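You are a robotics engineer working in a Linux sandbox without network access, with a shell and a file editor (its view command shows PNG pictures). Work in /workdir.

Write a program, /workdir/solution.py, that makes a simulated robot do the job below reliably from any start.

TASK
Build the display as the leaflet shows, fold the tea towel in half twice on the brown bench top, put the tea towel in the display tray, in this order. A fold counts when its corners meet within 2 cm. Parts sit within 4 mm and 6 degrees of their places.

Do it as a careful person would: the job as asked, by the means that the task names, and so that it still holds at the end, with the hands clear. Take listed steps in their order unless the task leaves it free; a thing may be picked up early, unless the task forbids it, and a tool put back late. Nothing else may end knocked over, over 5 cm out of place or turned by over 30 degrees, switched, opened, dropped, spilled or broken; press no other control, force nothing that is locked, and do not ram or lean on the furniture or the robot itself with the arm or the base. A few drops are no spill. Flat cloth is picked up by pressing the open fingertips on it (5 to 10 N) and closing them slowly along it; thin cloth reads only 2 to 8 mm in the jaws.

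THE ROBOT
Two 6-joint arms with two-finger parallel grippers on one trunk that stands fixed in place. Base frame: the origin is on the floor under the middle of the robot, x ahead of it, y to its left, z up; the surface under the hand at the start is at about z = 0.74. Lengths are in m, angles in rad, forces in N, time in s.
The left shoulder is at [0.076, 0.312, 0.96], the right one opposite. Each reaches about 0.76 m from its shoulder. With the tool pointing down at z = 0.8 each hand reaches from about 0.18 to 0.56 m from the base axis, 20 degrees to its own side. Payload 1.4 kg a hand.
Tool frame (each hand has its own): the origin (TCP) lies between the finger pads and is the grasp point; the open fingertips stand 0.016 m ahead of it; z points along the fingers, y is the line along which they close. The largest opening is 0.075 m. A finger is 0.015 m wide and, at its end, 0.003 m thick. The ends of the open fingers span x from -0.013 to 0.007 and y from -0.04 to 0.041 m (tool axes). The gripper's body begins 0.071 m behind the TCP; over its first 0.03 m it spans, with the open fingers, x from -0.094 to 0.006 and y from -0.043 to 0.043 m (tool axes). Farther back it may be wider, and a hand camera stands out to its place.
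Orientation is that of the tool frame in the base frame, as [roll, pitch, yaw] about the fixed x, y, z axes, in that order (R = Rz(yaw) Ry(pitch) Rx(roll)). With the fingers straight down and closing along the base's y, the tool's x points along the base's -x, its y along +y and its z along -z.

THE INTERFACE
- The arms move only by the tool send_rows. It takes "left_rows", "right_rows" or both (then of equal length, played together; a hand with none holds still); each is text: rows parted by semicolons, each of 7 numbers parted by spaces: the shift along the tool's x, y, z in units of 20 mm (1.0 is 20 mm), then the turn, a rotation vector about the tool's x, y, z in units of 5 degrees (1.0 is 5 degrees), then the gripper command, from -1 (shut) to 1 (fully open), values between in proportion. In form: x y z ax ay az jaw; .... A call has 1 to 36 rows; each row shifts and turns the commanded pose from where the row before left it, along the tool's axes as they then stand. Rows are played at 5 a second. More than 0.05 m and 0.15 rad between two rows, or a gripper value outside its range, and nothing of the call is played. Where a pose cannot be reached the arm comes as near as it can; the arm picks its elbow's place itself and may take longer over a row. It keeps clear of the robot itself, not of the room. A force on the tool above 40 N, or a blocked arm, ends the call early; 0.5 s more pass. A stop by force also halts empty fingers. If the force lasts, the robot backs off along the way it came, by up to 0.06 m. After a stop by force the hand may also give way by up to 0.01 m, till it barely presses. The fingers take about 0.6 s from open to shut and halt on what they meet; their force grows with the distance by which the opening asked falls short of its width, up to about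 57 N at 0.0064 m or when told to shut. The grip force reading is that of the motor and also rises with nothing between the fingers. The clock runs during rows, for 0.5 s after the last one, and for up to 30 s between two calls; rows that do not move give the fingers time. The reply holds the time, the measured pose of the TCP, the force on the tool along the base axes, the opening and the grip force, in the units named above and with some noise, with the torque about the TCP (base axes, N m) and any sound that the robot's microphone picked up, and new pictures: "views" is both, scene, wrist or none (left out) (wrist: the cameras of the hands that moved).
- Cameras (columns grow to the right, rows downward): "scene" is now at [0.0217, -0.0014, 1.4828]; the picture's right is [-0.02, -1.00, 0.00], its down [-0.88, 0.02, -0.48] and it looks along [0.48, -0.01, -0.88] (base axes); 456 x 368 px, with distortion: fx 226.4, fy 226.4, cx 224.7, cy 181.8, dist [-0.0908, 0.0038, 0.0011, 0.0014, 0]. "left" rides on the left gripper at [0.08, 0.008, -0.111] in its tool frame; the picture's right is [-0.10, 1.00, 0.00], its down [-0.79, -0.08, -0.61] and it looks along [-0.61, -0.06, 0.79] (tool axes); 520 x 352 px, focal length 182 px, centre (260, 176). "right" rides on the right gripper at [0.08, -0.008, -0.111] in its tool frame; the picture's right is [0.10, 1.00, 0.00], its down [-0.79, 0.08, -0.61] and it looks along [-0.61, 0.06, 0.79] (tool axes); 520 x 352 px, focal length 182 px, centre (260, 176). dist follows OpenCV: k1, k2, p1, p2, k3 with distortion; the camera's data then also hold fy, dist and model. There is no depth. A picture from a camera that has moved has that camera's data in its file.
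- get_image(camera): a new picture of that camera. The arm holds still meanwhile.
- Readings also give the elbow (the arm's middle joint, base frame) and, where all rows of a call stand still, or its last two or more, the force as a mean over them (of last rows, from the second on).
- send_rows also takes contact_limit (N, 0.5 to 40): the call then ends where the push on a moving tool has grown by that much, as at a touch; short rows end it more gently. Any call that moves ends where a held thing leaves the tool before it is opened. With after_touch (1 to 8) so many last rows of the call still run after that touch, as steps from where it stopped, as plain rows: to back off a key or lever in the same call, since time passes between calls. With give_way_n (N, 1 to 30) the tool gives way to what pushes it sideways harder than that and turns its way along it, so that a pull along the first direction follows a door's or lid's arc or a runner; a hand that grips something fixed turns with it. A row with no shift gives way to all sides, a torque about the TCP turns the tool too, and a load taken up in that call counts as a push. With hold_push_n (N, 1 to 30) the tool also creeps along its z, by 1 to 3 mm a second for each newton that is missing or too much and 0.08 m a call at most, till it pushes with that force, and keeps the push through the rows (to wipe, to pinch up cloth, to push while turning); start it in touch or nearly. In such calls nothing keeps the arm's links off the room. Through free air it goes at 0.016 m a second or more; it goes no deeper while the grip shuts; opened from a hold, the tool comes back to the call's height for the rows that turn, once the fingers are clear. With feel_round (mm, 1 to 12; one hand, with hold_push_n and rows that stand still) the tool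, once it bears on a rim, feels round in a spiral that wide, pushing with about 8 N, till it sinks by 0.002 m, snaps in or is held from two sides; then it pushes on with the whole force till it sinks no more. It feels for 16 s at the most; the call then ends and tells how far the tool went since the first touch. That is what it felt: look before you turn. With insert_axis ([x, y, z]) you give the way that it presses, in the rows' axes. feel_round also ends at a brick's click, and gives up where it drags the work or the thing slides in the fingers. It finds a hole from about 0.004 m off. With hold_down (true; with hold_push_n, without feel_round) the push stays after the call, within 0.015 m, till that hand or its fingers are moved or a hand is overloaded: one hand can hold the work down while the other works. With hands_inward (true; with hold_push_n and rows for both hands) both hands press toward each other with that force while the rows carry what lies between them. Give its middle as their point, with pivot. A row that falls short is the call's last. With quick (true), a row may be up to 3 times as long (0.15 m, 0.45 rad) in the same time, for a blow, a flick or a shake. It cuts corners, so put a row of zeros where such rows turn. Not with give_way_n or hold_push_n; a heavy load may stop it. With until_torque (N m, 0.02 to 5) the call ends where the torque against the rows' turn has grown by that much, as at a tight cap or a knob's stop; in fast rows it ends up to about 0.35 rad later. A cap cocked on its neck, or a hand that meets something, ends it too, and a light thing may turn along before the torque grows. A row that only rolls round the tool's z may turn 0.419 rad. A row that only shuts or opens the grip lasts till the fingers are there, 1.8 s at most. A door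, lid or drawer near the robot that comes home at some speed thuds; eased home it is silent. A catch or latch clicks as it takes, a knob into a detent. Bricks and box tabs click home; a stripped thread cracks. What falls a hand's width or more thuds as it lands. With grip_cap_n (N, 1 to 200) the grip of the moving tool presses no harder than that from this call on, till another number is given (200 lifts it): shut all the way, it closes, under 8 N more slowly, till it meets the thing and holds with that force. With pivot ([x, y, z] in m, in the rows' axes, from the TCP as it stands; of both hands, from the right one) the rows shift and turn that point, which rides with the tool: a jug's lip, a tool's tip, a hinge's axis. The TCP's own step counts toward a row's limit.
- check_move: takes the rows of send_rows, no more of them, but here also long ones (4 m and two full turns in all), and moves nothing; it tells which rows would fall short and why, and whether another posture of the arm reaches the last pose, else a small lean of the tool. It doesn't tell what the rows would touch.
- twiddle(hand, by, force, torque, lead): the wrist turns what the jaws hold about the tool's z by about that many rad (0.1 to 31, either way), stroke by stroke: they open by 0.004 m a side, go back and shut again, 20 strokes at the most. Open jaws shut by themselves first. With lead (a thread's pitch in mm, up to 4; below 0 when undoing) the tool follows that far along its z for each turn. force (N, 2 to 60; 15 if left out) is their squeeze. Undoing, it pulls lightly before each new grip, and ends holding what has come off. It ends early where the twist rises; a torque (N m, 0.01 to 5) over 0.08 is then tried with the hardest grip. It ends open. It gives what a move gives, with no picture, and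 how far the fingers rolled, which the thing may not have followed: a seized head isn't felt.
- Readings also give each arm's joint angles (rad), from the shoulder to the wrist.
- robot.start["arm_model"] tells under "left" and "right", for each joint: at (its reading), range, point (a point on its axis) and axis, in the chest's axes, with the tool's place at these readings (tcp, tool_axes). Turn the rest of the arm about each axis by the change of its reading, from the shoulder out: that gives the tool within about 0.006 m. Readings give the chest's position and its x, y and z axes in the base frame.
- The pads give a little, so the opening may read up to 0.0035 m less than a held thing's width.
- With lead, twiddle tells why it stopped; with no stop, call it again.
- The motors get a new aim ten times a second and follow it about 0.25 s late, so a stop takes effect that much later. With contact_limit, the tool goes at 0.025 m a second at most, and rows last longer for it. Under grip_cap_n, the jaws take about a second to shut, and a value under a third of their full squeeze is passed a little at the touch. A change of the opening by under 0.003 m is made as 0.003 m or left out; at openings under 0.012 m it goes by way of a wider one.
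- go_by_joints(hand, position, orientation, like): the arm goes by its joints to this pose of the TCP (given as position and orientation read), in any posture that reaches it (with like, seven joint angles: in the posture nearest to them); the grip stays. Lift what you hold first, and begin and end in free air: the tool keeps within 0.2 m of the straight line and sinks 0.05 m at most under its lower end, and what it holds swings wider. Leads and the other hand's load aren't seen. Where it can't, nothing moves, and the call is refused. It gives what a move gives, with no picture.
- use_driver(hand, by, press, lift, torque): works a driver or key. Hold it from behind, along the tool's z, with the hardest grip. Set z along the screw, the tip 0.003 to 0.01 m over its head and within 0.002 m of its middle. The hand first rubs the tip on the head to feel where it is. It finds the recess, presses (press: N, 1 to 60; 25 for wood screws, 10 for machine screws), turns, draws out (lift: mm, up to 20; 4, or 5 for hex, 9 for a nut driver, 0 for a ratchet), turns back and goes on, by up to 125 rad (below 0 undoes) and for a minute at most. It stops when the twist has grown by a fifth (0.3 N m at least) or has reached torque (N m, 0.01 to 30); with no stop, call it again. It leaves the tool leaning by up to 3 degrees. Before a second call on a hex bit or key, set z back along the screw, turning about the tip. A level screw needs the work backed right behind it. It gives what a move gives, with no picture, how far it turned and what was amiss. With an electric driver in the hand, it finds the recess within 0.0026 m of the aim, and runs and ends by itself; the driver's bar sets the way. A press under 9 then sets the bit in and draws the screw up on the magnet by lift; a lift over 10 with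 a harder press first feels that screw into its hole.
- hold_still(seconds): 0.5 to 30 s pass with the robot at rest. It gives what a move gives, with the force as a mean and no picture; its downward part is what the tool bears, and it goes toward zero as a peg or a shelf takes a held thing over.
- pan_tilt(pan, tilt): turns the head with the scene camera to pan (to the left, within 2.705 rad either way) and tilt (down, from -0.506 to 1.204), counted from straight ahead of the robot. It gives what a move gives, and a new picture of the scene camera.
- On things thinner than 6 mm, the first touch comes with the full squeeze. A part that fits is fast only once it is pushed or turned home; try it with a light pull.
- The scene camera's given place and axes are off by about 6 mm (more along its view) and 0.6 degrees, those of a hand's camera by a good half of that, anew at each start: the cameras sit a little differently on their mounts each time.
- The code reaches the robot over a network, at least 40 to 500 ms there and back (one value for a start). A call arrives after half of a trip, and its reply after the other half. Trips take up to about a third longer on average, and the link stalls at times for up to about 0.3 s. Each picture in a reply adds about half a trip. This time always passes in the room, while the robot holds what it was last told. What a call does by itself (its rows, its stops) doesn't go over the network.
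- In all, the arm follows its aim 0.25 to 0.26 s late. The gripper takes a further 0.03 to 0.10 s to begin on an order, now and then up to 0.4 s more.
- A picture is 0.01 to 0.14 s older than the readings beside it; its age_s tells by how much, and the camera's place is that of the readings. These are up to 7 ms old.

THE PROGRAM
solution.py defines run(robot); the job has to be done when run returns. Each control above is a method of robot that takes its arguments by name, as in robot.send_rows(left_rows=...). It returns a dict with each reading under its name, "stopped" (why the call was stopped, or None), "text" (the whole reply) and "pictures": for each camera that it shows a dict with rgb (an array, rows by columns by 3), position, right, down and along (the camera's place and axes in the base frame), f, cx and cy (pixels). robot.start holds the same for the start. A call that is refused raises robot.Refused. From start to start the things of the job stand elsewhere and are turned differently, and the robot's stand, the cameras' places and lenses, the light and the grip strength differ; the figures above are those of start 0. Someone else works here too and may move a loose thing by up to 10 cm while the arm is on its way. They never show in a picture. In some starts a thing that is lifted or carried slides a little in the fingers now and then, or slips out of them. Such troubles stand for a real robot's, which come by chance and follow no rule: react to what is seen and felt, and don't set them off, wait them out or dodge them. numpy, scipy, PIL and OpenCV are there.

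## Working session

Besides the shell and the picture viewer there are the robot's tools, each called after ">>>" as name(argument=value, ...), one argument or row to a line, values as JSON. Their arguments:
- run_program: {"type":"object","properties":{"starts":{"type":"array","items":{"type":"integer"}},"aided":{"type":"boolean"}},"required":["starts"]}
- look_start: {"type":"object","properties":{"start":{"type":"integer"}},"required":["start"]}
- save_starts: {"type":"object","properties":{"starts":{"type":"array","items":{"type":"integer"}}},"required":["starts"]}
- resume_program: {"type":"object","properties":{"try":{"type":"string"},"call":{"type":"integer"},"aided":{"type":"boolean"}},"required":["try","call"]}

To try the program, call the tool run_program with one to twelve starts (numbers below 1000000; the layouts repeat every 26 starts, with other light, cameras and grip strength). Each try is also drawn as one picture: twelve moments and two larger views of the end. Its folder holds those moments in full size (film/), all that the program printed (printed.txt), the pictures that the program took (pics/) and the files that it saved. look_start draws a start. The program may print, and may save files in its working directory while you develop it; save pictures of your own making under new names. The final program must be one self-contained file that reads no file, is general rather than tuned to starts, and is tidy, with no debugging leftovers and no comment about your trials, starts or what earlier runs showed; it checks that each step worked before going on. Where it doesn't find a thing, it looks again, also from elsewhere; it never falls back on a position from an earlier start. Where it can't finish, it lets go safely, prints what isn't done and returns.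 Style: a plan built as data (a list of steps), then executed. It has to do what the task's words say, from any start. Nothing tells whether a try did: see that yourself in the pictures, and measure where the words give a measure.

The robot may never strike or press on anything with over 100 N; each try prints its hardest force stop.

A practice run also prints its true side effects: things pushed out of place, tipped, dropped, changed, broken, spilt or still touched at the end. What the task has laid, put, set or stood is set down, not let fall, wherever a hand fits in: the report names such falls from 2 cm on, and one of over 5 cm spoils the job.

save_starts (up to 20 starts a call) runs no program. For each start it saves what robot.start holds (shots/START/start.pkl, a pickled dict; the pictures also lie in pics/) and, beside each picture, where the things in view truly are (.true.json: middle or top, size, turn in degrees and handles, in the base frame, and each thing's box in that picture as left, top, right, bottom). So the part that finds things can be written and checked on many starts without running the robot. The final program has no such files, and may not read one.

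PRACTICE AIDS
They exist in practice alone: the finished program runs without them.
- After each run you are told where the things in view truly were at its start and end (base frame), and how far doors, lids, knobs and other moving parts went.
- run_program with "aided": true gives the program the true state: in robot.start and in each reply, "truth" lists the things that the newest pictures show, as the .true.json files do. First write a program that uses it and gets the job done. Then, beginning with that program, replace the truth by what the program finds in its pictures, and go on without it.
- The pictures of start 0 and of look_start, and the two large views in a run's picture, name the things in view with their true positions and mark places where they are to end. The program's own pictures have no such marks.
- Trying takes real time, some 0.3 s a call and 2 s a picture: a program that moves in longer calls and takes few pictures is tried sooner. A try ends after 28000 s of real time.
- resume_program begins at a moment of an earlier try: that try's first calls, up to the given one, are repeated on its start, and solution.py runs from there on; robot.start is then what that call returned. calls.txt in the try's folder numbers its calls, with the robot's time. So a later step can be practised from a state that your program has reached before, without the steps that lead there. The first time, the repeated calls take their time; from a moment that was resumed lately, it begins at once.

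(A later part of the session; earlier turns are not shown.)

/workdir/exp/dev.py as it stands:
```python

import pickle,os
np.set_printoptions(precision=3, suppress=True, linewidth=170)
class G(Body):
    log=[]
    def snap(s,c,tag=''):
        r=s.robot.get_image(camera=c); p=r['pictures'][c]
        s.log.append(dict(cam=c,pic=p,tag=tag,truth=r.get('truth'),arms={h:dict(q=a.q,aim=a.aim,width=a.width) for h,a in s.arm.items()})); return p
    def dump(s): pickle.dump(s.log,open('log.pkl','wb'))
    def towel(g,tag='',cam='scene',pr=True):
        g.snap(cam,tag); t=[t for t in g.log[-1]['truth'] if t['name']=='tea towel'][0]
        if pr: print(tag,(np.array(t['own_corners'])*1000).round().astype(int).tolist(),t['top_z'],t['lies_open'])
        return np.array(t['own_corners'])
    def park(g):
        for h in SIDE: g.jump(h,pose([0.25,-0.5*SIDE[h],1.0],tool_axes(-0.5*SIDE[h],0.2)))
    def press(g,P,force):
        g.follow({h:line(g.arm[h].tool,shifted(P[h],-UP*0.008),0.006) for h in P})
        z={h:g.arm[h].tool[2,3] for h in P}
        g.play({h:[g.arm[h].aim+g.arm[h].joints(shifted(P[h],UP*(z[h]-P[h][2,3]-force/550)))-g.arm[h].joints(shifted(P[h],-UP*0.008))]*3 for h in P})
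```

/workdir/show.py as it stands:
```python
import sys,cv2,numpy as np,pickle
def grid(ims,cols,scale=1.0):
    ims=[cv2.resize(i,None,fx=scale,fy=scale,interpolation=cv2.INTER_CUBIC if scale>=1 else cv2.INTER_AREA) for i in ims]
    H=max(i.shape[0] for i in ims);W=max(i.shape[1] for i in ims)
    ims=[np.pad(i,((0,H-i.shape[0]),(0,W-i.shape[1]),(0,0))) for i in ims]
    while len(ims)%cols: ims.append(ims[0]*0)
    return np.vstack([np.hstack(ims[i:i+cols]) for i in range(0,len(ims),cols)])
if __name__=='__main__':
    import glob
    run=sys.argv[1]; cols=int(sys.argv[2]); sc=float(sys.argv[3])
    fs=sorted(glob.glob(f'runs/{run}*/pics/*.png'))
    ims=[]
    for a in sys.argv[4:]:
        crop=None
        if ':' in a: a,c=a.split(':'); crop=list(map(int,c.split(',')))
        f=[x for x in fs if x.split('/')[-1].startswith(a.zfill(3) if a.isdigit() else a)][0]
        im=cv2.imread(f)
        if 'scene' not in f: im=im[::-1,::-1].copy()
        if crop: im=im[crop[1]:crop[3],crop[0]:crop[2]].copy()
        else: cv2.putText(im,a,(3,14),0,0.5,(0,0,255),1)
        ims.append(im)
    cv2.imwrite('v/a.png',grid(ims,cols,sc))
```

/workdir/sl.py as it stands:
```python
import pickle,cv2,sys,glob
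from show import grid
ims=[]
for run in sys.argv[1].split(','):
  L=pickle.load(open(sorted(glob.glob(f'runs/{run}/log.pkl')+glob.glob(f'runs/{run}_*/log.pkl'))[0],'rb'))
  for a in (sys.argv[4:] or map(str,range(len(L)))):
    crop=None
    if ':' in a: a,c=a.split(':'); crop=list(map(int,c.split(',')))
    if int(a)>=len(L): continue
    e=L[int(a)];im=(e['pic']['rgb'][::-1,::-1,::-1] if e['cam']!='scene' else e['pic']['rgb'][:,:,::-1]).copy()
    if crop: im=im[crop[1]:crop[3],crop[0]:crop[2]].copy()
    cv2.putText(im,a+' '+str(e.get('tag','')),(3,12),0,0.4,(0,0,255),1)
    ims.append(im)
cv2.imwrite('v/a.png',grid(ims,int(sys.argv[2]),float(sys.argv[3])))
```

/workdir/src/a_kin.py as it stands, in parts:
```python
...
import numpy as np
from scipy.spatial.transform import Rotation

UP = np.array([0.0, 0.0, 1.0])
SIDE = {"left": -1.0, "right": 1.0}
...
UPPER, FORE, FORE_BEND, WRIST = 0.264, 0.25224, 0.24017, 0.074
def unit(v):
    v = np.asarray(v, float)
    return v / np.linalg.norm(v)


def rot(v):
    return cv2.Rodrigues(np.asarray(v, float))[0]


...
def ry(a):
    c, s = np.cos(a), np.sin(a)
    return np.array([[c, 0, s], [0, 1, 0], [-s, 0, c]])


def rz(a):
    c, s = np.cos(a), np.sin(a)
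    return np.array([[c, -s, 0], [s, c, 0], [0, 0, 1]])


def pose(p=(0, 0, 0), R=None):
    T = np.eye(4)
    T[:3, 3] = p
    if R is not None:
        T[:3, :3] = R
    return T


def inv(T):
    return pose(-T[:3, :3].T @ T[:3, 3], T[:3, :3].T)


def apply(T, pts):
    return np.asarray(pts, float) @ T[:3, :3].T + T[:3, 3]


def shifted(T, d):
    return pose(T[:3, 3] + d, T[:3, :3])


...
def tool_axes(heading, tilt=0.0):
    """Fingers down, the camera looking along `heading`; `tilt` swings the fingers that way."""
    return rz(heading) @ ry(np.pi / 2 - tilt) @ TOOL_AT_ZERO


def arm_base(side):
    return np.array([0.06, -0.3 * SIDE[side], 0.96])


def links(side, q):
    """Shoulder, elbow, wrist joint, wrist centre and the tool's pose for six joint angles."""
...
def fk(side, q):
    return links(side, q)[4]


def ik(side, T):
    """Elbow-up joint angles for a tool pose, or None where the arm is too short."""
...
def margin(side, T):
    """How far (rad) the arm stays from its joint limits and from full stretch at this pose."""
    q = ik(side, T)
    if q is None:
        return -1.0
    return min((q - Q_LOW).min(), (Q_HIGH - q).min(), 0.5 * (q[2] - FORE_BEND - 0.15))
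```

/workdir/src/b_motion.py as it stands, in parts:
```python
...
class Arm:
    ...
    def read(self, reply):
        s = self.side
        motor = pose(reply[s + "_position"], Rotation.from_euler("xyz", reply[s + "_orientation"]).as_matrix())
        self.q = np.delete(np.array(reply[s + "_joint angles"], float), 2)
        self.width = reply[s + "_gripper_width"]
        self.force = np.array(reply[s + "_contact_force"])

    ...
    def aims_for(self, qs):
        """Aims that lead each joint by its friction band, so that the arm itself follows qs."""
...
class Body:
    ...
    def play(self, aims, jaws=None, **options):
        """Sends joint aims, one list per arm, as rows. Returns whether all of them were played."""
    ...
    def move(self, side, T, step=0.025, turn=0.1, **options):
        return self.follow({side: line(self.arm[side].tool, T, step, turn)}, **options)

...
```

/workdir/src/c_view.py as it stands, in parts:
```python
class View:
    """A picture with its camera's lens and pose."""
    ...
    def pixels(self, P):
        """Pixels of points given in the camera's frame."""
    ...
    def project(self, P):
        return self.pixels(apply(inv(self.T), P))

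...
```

View /workdir/v/a.png

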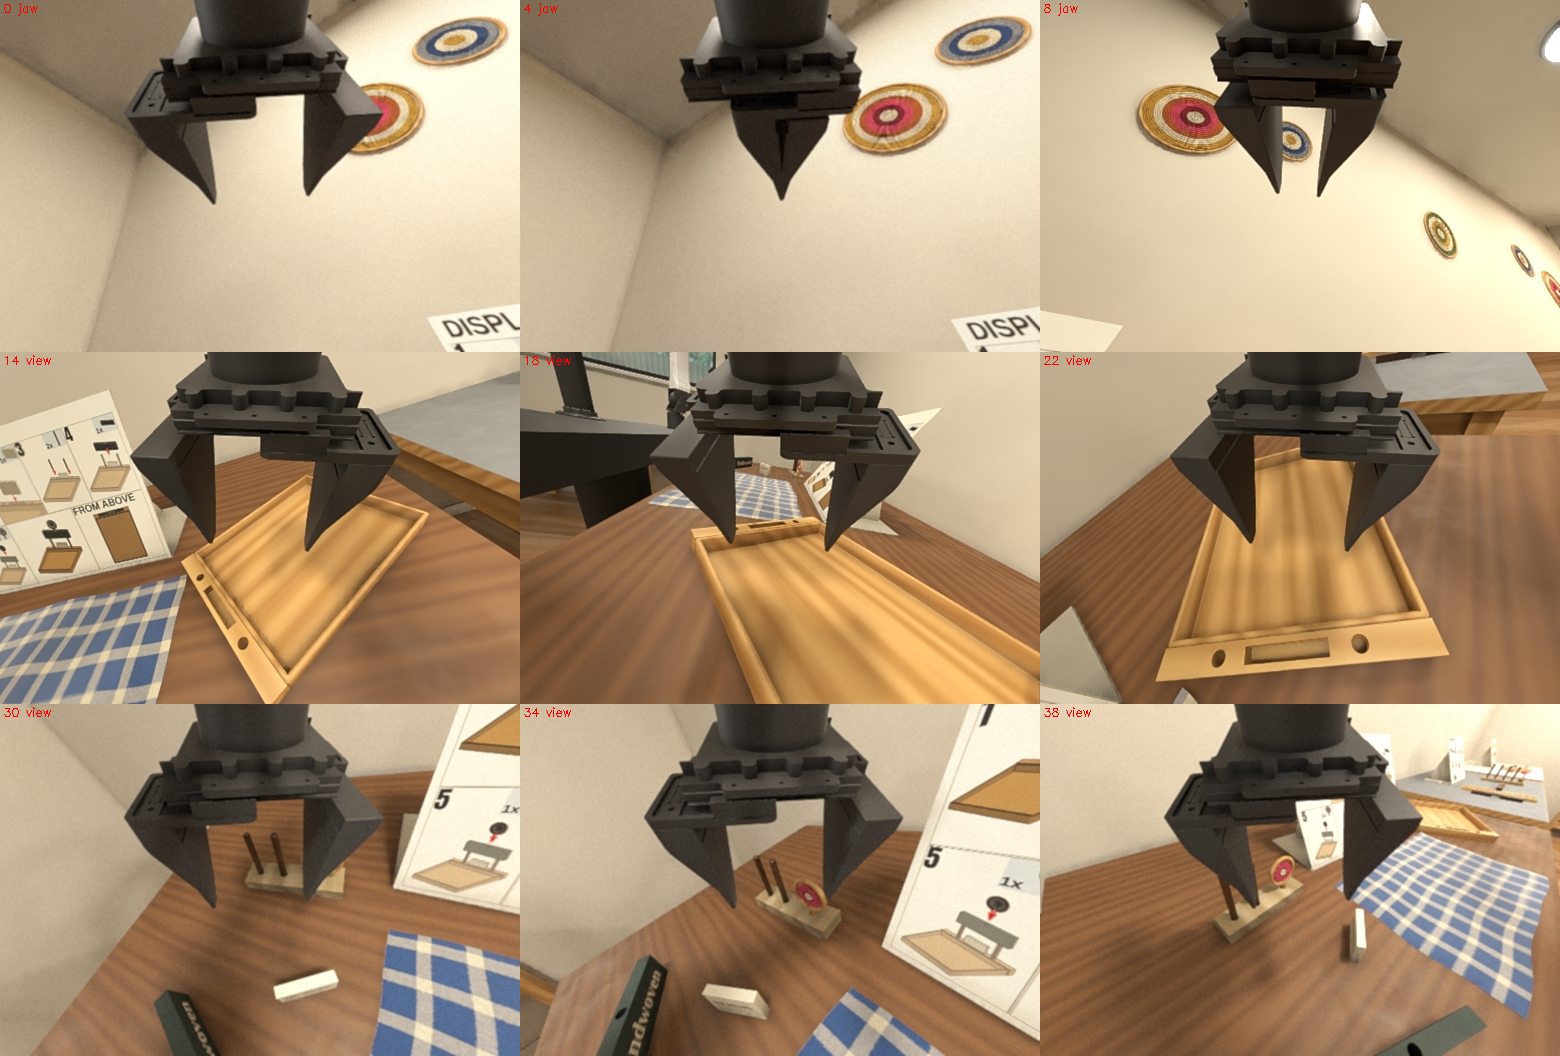

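```bash
cd /workdir && python3 - <<'E'
import pickle,json,numpy as np
s=pickle.load(open('shots/3/start.pkl','rb'))
print({k:v for k,v in s.items() if k not in('pictures','text','arm_model')})
print({k:v for k,v in s['pictures']['left'].items() if k!='rgb'})
for i in range(26):
    T=json.load(open(f'shots/{i}/pics/000_scene.true.json'))['things']
    b=[t for t in T if 'bench' in t['name']][0];w=[t for t in T if 'towel' in t['name']][0];tr=[t for t in T if 'tray' in t['name']][0]
    C=np.array(w['own_corners']);fe=b['top'][0]-0.39
    g=lambda n:[t for t in T if n in t['name']]
    f=lambda t:'(%3d %4d %4d)'%(t[0]['centre'][0]*1000,t[0]['centre'][1]*1000,t[0]['yaw']) if t else '-'
    print(i,'edge %d y %4d'%(fe*1000,b['top'][1]*1000),b['yaw'],'strip',((C[[0,3],0]-fe)*1000).astype(int),'tw y',int(C[:,1].min()*1000),int(C[:,1].max()*1000),'tray',f([tr]),'lab',f(g('label')),'sign',f(g('green')),'blk',f(g('post block')))
E
cat > exp/e7.py <<'E'
def run(robot):
    g=G(robot)
    try:
        g.park()
        for hd,tl in [(0,0),(-1.57,0),(1.57,0),(0,0.8)]:
            R=pose([0.42,-0.1,0.93],tool_axes(hd,tl))
            g.move('right',R,0.04,0.13)
            c=apply(R,[-0.01,0,-0.08])
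            A=tool_axes(-1.57,1.31)
            d=A@np.array([-np.sin(0.26),0,np.cos(0.26)])
            cam=c-d*0.27
            L=pose(cam-A@np.array([0.08,0.008,-0.111]),A); print(margin('left',L))
            g.move('left',L,0.04,0.13); print(g.stopped)
            g.snap('left')
        g.snap('scene')
    finally: g.dump()
E
cat src/a_kin.py src/b_motion.py exp/dev.py exp/e7.py > solution.py
```

```text
{'stopped': None, 'time_s': 0.0, 'left_position': [0.2815, 0.4354, 0.9546], 'left_orientation': [3.14, -0.019, -3.133], 'left_contact_force': [-0.2, -0.4, 0.6], 'left_ft_torque': [0.04, 0.0, 0.02], 'left_gripper_width': 0.0749, 'left_finger_force': 0.0, 'left_joint angles': [-0.468, 0.12, 0.0, 1.803, 1.236, 1.581, -0.459], 'left_elbow': [0.1061, 0.3229, 1.2219], 'right_position': [0.3253, -0.2224, 0.9587], 'right_orientation': [3.133, 0.002, -3.136], 'right_contact_force': [-1.0, 0.1, 0.0], 'right_ft_torque': [0.01, 0.0, 0.01], 'right_gripper_width': 0.0749, 'right_finger_force': 0.0, 'right_joint angles': [0.243, 0.178, 0.0, 1.716, 1.244, 1.564, 0.237], 'right_elbow': [0.1248, -0.284, 1.2201], 'chest position': [0.0001, 0.0001, 0.9599], 'chest axes': [[1.0, -0.0004, 0.0], [0.0004, 1.0, 0.0], [0.0, 0.0, 1.0]], 'head pan, tilt': [0.079, 1.082]}
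{'position': array([0.2031, 0.4426, 1.0673]), 'right': array([ 0.0895,  0.9959, -0.001 ]), 'down': array([ 0.7994, -0.0713,  0.5966]), 'along': array([ 0.5941, -0.0541, -0.8026]), 'f': 182.1, 'cx': 260.0, 'cy': 176.0, 'age_s': 0.028}
0 edge 240 y  100 -90.0 strip [39 46] tw y -127 338 tray (516 -340  -53) lab (317  400  -12) sign (363  565  139) blk (546  465 -104)
1 edge 290 y   50 -90.0 strip [83 93] tw y -206 260 tray (551 -407   26) lab (385  360  -76) sign (620  601   -9) blk (504  390  -83)
2 edge 240 y -100 -90.0 strip [39 46] tw y -327 138 tray (507 -542   55) lab (660  181  156) sign (323  237 -122) blk (458  271  -98)
3 edge 189 y    0 -90.0 strip [ 9 37] tw y -234 244 tray (502 -433   29) lab (436  314  -56) sign (327  401 -114) blk (599  378  -87)
4 edge 240 y    0 -90.0 strip [ 45 100] tw y -270 224 tray (487 -455   38) lab (303  294 -129) sign (467  554 -179) blk (513  401  -91)
5 edge 240 y  -50 -90.0 strip [39 46] tw y -277 188 tray (487 -419   94) lab (314  221  167) sign (434  357 -108) blk (566  287 -123)
6 edge 189 y -100 -90.0 strip [46 75] tw y -341 137 tray (566 -542   91) lab (620  250   62) sign (306  239  -30) blk (472  303  -71)
7 edge 240 y   50 -90.0 strip [39 46] tw y -177 288 tray (540 -397  119) lab (707  380  108) sign (368  418 -106) blk (463  406 -102)
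8 edge 189 y   50 -90.0 strip [68 73] tw y -196 267 tray (445 -388    3) lab (288  334   30) sign (281  523  113) blk (517  408  -54)
9 edge 140 y   50 -90.0 strip [38 46] tw y -177 288 tray (337 -321  -95) lab (482  305  180) sign (247  535  173) blk (448  460  -60)
10 edge 189 y   50 -90.0 strip [47 78] tw y -172 308 tray (450 -376  -89) lab (305  569  -94) sign (341  399  -24) blk (520  460  -52)
11 edge 189 y   50 -90.0 strip [ 49 147] tw y -215 302 tray (382 -369  -12) lab (331  539   43) sign (310  403  147) blk (529  464 -115)
12 edge 189 y  -50 -90.0 strip [39 47] tw y -277 188 tray (426 -482   85) lab (272  389   69) sign (321  248   -9) blk (484  298 -114)
13 edge 189 y    0 -90.0 strip [39 47] tw y -227 238 tray (436 -398  -71) lab (275  471 -106) sign (302  331  -21) blk (526  368 -104)
14 edge 240 y  -50 -90.0 strip [39 46] tw y -277 188 tray (549 -425   86) lab (651  366 -142) sign (338  400   83) blk (517  308  -90)
15 edge 189 y  100 -90.0 strip [39 47] tw y -127 338 tray (479 -342  103) lab (369  465 -140) sign (443  622 -165) blk (549  468  -64)
16 edge 189 y   50 -90.0 strip [40 25] tw y -198 275 tray (428 -381   16) lab (395  372  174) sign (249  408  -88) blk (503  411 -106)
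17 edge 240 y   50 -90.0 strip [39 46] tw y -177 288 tray (548 -372  111) lab (331  499    0) sign (453  442   59) blk (582  427 -105)
18 edge 240 y -100 -90.0 strip [39 46] tw y -327 138 tray (515 -532   43) lab (375  328 -142) sign (395  237   15) blk (538  245  -84)
19 edge 240 y  100 -90.0 strip [106  81] tw y -127 354 tray (517 -351   17) lab (295  384   15) sign (475  463  -85) blk (565  515  -80)
20 edge 240 y  100 -90.0 strip [57 66] tw y -143 322 tray (493 -347   -9) lab (296  440  -83) sign (431  616    8) blk (480  466  -59)
21 edge 189 y  -50 -90.0 strip [ 2 54] tw y -298 194 tray (417 -504   -8) lab (344  268   34) sign (373  460  -90) blk (460  291  -78)
22 edge 189 y  -50 -90.0 strip [39 47] tw y -277 188 tray (492 -461   81) lab (302  365   27) sign (384  296   98) blk (494  331  -57)
23 edge 240 y -100 -90.0 strip [39 46] tw y -327 138 tray (453 -516  -94) lab (469  230 -179) sign (375  327   70) blk (619  265  -97)
24 edge 189 y   50 -90.0 strip [52 77] tw y -204 272 tray (461 -358   67) lab (358  390    0) sign (285  516  -61) blk (520  445  -71)
25 edge 290 y   50 -90.0 strip [50 39] tw y -165 306 tray (484 -410  -53) lab (478  444  141) sign (343  491 -102) blk (592  456  -83)
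```

>>> run_program(
  starts=[3],
)

```text
start 3: the program ran to its end; ended at 28 s after 15 calls; force stops 0; side effects: none; picture: runs/011_start3/film.png
truly, at the start (base frame, m): display tray middle [0.502, -0.433, 0.754], turned 29.0 degrees; sign post middle [0.595, 0.437, 0.799], turned -177.0 degrees; sign post middle [0.598, 0.393, 0.799], turned -177.0 degrees; dark green sign middle [0.327, 0.401, 0.765], turned -114.0 degrees; cream label block middle [0.436, 0.314, 0.763], turned -56.0 degrees; little woven hoop middle [0.602, 0.328, 0.788], turned -87.0 degrees; tea towel middle [0.375, 0.009, 0.741], its own corners [[0.199, -0.216, 0.741], [0.515, -0.234, 0.745], [0.544, 0.226, 0.741], [0.227, 0.244, 0.741]], 100% lying open; brown bench top top [0.58, 0.0, 0.74], turned -90.0 degrees; display tray top [0.508, -0.443, 0.745], turned 29.0 degrees; post block middle [0.599, 0.378, 0.751], turned -87.0 degrees; display leaflet middle [0.688, 0.004, 0.873], turned -96.0 degrees
truly, at the end (base frame, m): display tray middle [0.502, -0.433, 0.754], turned 29.0 degrees; sign post middle [0.595, 0.437, 0.799], turned -177.0 degrees; sign post middle [0.598, 0.393, 0.799], turned -177.0 degrees; dark green sign middle [0.327, 0.401, 0.765], turned -114.0 degrees; cream label block middle [0.436, 0.314, 0.763], turned -56.0 degrees; little woven hoop middle [0.602, 0.328, 0.788], turned -87.0 degrees; tea towel middle [0.375, 0.009, 0.741], its own corners [[0.199, -0.216, 0.741], [0.515, -0.234, 0.745], [0.544, 0.226, 0.741], [0.227, 0.244, 0.741]], 100% lying open; brown bench top top [0.58, 0.0, 0.74], turned -90.0 degrees; display tray top [0.508, -0.443, 0.745], turned 29.0 degrees; display leaflet middle [0.688, 0.004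, 0.873], turned -96.0 degrees
0.35422833953663335
None
0.3794343253924072
None
0.34095527354279487
None
0.39552315992659015
None
```

```bash
cd /workdir && python3 sl.py 011_start3 2 2.4 0:130,110,420,352 1:130,110,420,352 2:130,110,420,352 3:130,110,420,352
```

```text
(no output)
```

View /workdir/v/a.png

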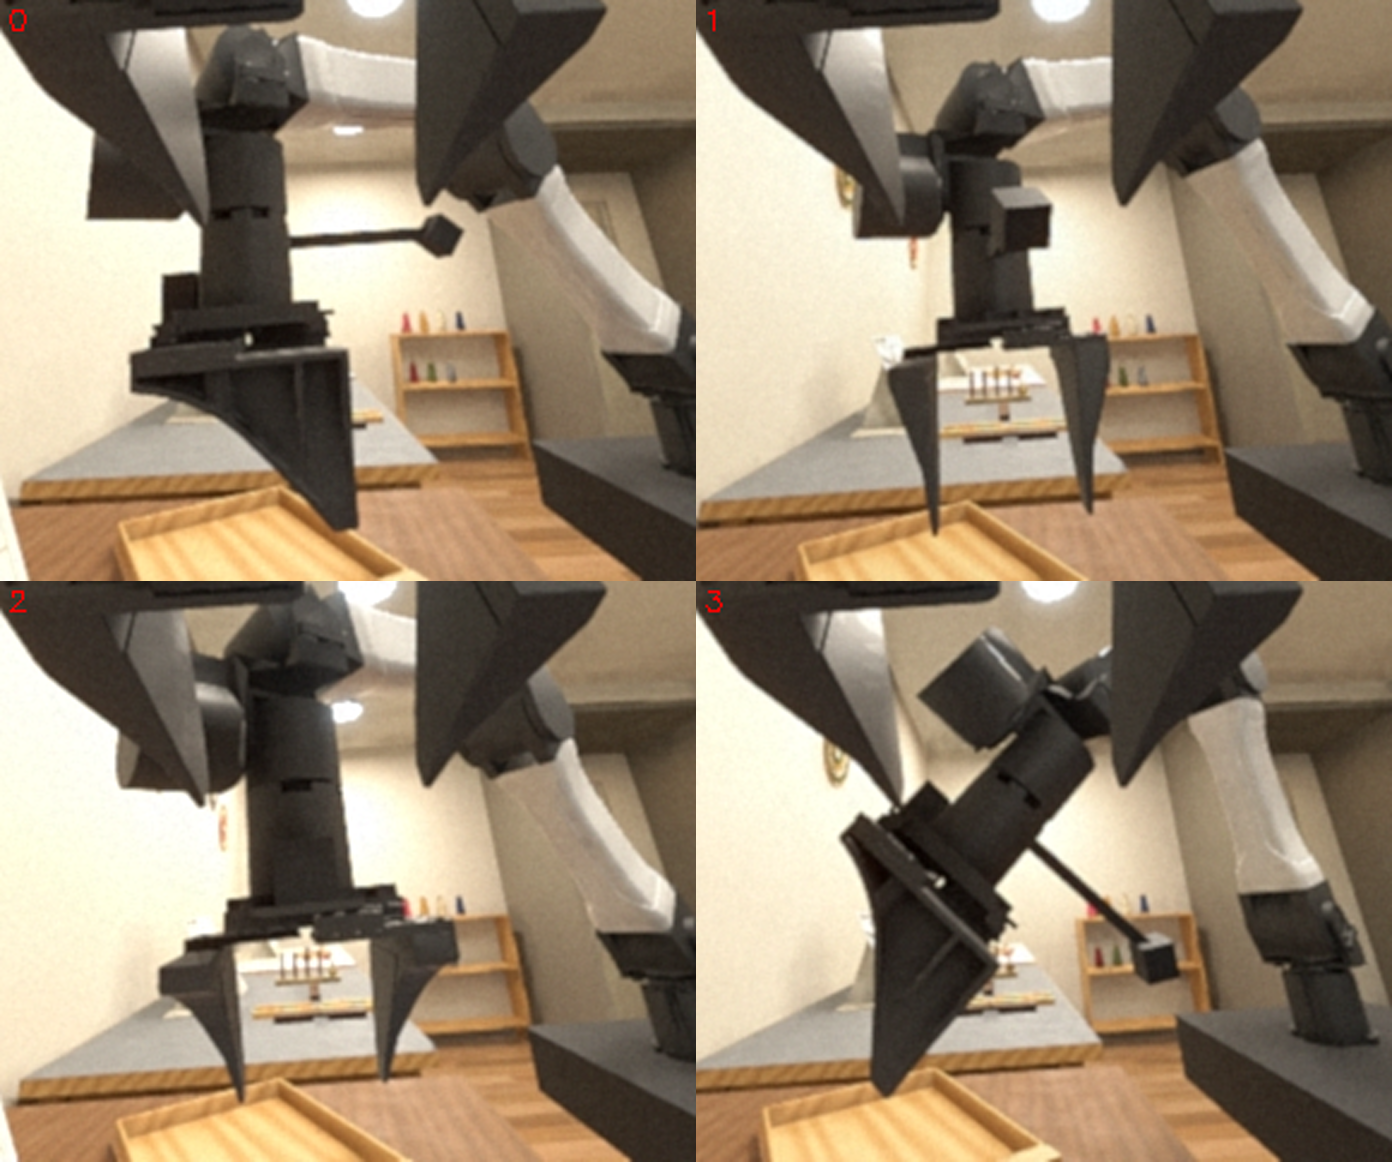

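```bash
cd /workdir && cat > src/c_solid.py <<'E'


class Solid:
    """A convex body, given by its corners."""

    def __init__(self, corners):
        self.corners = np.asarray(corners, float)
        hull = ConvexHull(self.corners)
        self.planes = np.unique(hull.equations.round(6) + 0.0, axis=0)
        self.edges = [self.corners[np.delete(face, k)] for i, face in enumerate(hull.simplices)
                      for k, j in enumerate(hull.neighbors[i])
                      if j > i and hull.equations[i, :3] @ hull.equations[j, :3] < 0.999]
        self.skin = np.vstack([np.linspace(a, b, 2 + int(np.linalg.norm(b - a) / 0.008)) for a, b in self.edges])
        self.middle = (self.corners.min(0) + self.corners.max(0)) / 2
        self.radius = np.linalg.norm(self.corners - self.middle, axis=1).max()

    def distance(self, P):
        return (P @ self.planes[:, :3].T + self.planes[:, 3]).max(-1)

    def hides(self, eye, P, grow):
        """Which points lie in or behind this body, grown a little, as seen from the eye."""
        start = self.planes[:, :3] @ eye + self.planes[:, 3] - grow
        slope = (P - eye) @ self.planes[:, :3].T
        cut = -start / np.where(np.abs(slope) < 1e-12, 1e-12, slope)
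        enter = np.where(slope < 0, cut, 0).max(1)
        leave = np.where(slope >= 0, cut, 1).min(1)
        return np.maximum(enter, 0) < np.minimum(leave, 1)


def slabs(*layers):
    """The hull of rectangles, each given as (x0, x1, y0, y1, z)."""
    return Solid([[x, y, z] for x0, x1, y0, y1, z in layers for x in (x0, x1) for y in (y0, y1)])


def box(x, y, z0, z1):
    return slabs((-x / 2, x / 2, -y / 2, y / 2, z0), (-x / 2, x / 2, -y / 2, y / 2, z1))


def frame_along(a, b):
    """A pose at a whose z axis points to b."""
    z = unit(np.subtract(b, a))
    x = unit(np.cross([0, 1, 0] if abs(z[1]) < 0.9 else [1, 0, 0], z))
    return pose(a, np.column_stack([x, np.cross(z, x), z]))


def rod(a, b, radius, sides=8):
    angles = (np.arange(sides) + 0.5) * 2 * np.pi / sides
    ring = radius * np.c_[np.cos(angles), np.sin(angles), 0 * angles]
    return Solid(apply(frame_along(a, b), np.r_[ring, ring + UP * np.linalg.norm(np.subtract(b, a))]))


def placed(solids, T):
    return [(solid, T) for solid in solids]


def clearance(first, second, enough=0.03):
    """The least distance between two lists of placed solids, counted up to `enough`."""
    if not first or not second:
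        return enough
    A, B = ([(apply(T, s.middle), s.radius) for s, T in group] for group in (first, second))
    apart = np.linalg.norm(np.array([c for c, _ in A])[:, None] - np.array([c for c, _ in B]), axis=2)
    apart -= np.array([r for _, r in A])[:, None] + np.array([r for _, r in B])
    least = enough
    for i, j in zip(*np.nonzero(apart < enough)):
        (a, Ta), (b, Tb) = first[i], second[j]
        D = inv(Tb) @ Ta
        if b.distance(apply(D, a.middle)) - a.radius < least:
            least = min(least, b.distance(apply(D, a.skin)).min(), a.distance(apply(inv(D), b.skin)).min())
    return least


FINGER = [slabs((-0.005, 0.005, 0, 0.003, 0.016), (-0.052, 0.005, 0, 0.014, -0.034), (-0.052, 0.005, 0, 0.022, -0.066)),
          slabs((-0.052, -0.040, 0, 0.014, -0.034), (-0.094, -0.040, 0, 0.024, -0.052), (-0.094, 0.005, 0, 0.024, -0.069))]
FINGERS = {1: FINGER, -1: [Solid(s.corners * [1, -1, 1]) for s in FINGER]}
PALM = [slabs((-0.092, 0.002, -0.044, 0.044, -0.064), (-0.092, 0.002, -0.044, 0.044, -0.090)),
        slabs((-0.095, -0.060, -0.016, 0.016, -0.090), (-0.095, -0.060, -0.016, 0.016, -0.112)),
        rod([-0.044, 0, -0.088], [-0.044, 0, -0.200], 0.032, 10)]
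LENS = {side: [rod([0.075, -0.008 * s, -0.105], [0.093, -0.008 * s, -0.128], 0.017, 6),
               rod([-0.02, 0, -0.125], [0.085, -0.008 * s, -0.118], 0.005, 4)] for side, s in SIDE.items()}
UPPER_ARM = rod([0, 0, -0.03], [0, 0, UPPER + 0.03], 0.05, 6)
FOREARM = rod([0, 0, -0.03], [0, 0, FORE + 0.03], 0.045, 6)
WRIST_MOTOR = slabs((-WRIST - 0.03, 0.032, -0.036, 0.036, 0.028), (-0.035, 0.032, -0.032, 0.032, 0.098))


def fingers(T, width):
    return [(s, T @ pose([0, sign * width / 2, 0])) for sign in FINGERS for s in FINGERS[sign]]


def hand_solids(side, T, width):
    return fingers(T, width) + placed(PALM + LENS[side], T)


def link_solids(side, q):
    shoulder, elbow, joint, centre, _ = links(side, q)
    wrist = pose(centre, rz(SIDE[side] * q[0]) @ ry(q[1] + q[2] + q[3] - np.pi / 2))
    return [(WRIST_MOTOR, wrist), (FOREARM, frame_along(elbow, joint)), (UPPER_ARM, frame_along(shoulder, elbow))]
E
git mv src/c_view.py src/d_view.py 2>/dev/null || mv src/c_view.py src/d_view.py
sed -i 's/^from scipy.spatial.transform import Rotation/from scipy import ndimage\nfrom scipy.spatial import ConvexHull\nfrom scipy.spatial.transform import Rotation/' src/a_kin.py
cat > lib.py <<'E'
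import glob,pickle,json,sys
for _f in sorted(glob.glob('/workdir/src/*.py')): exec(compile(open(_f).read(),_f,'exec'))
from show import grid
np.set_printoptions(precision=3,suppress=True,linewidth=180)
def wire(v,solids,scale=2,flip=True,col=(0,255,0)):
    im=cv2.resize(v.rgb[:,:,::-1].astype(np.uint8),None,fx=scale,fy=scale,interpolation=cv2.INTER_CUBIC)
    for s,T in solids:
        P=apply(inv(v.T)@T,s.skin);P=P[P[:,2]>0.01]
        if len(P)<3: continue
        uv=np.clip((v.pixels(P)+0.5)*scale-0.5,-5000,5000)
        cv2.polylines(im,[cv2.convexHull(np.rint(uv).astype(np.int32))],True,col,1)
    return im[::-1,::-1].copy() if flip else im
E
cat > t6.py <<'E'
from lib import *
L=pickle.load(open('runs/011_start3/log.pkl','rb'))
ims=[]
for e,tip in zip(L[:4],[None]*4):
    v=View(e['pic']);q=e['arms']['right']['q']
    S=hand_solids('right',fk('right',q),0.075)
    # coarse align by darkness
    g=(v.rgb.mean(2)<70)*2.0-1;best=(-1e9,0);T0=v.T.copy();rng=np.random.default_rng(0);x=np.zeros(6);sg=np.array([.01]*3+[.04]*3)
    for it in range(2500):
        y=x+sg*rng.normal(size=6)*0.998**it*0.7;v.T=T0@pose(y[:3],rot(y[3:]));m=np.zeros(g.shape,np.uint8)
        for s,T in S: cv2.fillConvexPoly(m,cv2.convexHull(np.rint(v.project(apply(T,s.corners))).astype(np.int32)),1)
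        sc=(g*m).sum()-20*((y/sg)**2).sum()
        if sc>best[0]: best=(sc,y);x=y
    v.T=T0@pose(x[:3],rot(x[3:]))
    ims.append(wire(v,S+link_solids('right',q))[220:704,260:840])
L=pickle.load(open('runs/007_start3/log.pkl','rb'))
for i in (0,8):
    e=L[i];v=View(e['pic']);ims.append(wire(v,hand_solids(e['cam'],fk(e['cam'],e['q']),e['width'])[:7])[:484,220:800])
cv2.imwrite('v/a.png',grid(ims,3,1))
E
python3 t6.py
```

```text
(no output)
```

View /workdir/v/a.png

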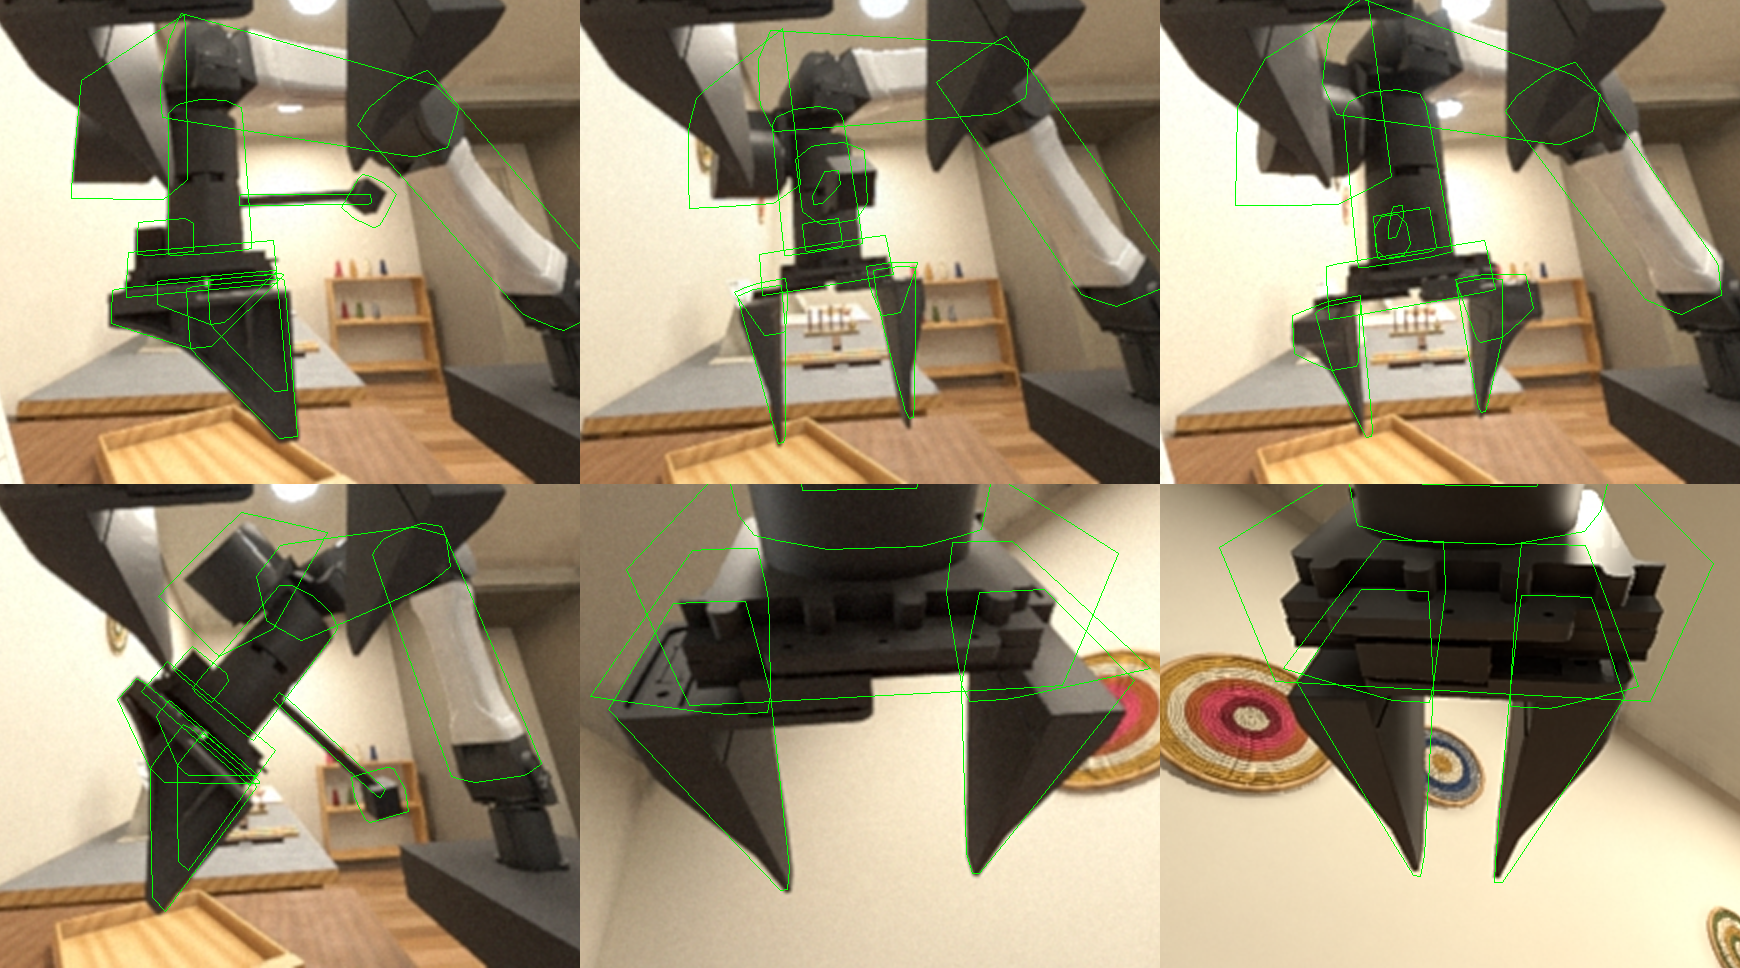

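```bash
cd /workdir && cat > exp/e8.py <<'E'
def viewpoint(target,distance,heading,tilt):
    R=tool_axes(heading,tilt)
    return pose(target-R@np.array([-np.sin(0.26),0,np.cos(0.26)])*distance-R@np.array([0.08,0,-0.111]),R)
def run(robot):
    g=G(robot)
    def go(P):
        aims={}
        for h,T in P.items():
            a=g.arm[h];q=ik(h,T);m=int(np.abs(q-a.q).max()/0.1)+2
            aims[h]=a.aims_for([a.q+(q-a.q)*(k+1)/m for k in range(m)]);aims[h]+=aims[h][-1:]*2
        g.play(aims)
    try:
        go({h:pose([0.38,-0.56*SIDE[h],1.12],tool_axes(-0.3*SIDE[h],1.7)) for h in SIDE})
        for h in SIDE: g.snap(h,'tips')
        g.snap('scene')
        tr={t['name']:np.array(t['centre']) for t in g.log[-1]['truth'] if 'centre' in t}
        c={'right':tr['display tray'],'left':(2*tr['post block']+tr['cream label block']+tr['dark green sign'])/4}
        for dh,tl,d in [(0,0.8,0.36),(0.9,0.4,0.3),(0.3,0.1,0.33),(-0.9,0.4,0.3),(0,-0.2,0.3),(0,0.45,0.28)]:
            P={}
            for h in SIDE:
                w=c[h]-arm_base(h);az=np.arctan2(w[1],w[0])
                T=viewpoint(c[h],d,az+dh,tl)
                while margin(h,T)<0.1 and T[0,3]>0.25: T=shifted(T,-0.02*np.array([np.cos(az),np.sin(az),0]))
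                T[2,3]=max(T[2,3],0.91)
                if margin(h,T)>0.05: P[h]=T
            go(P)
            for h in P: g.snap(h,'view')
    finally: g.dump()
E
cat src/a_kin.py src/b_motion.py exp/dev.py exp/e8.py > solution.py
```

```text
(no output)
```

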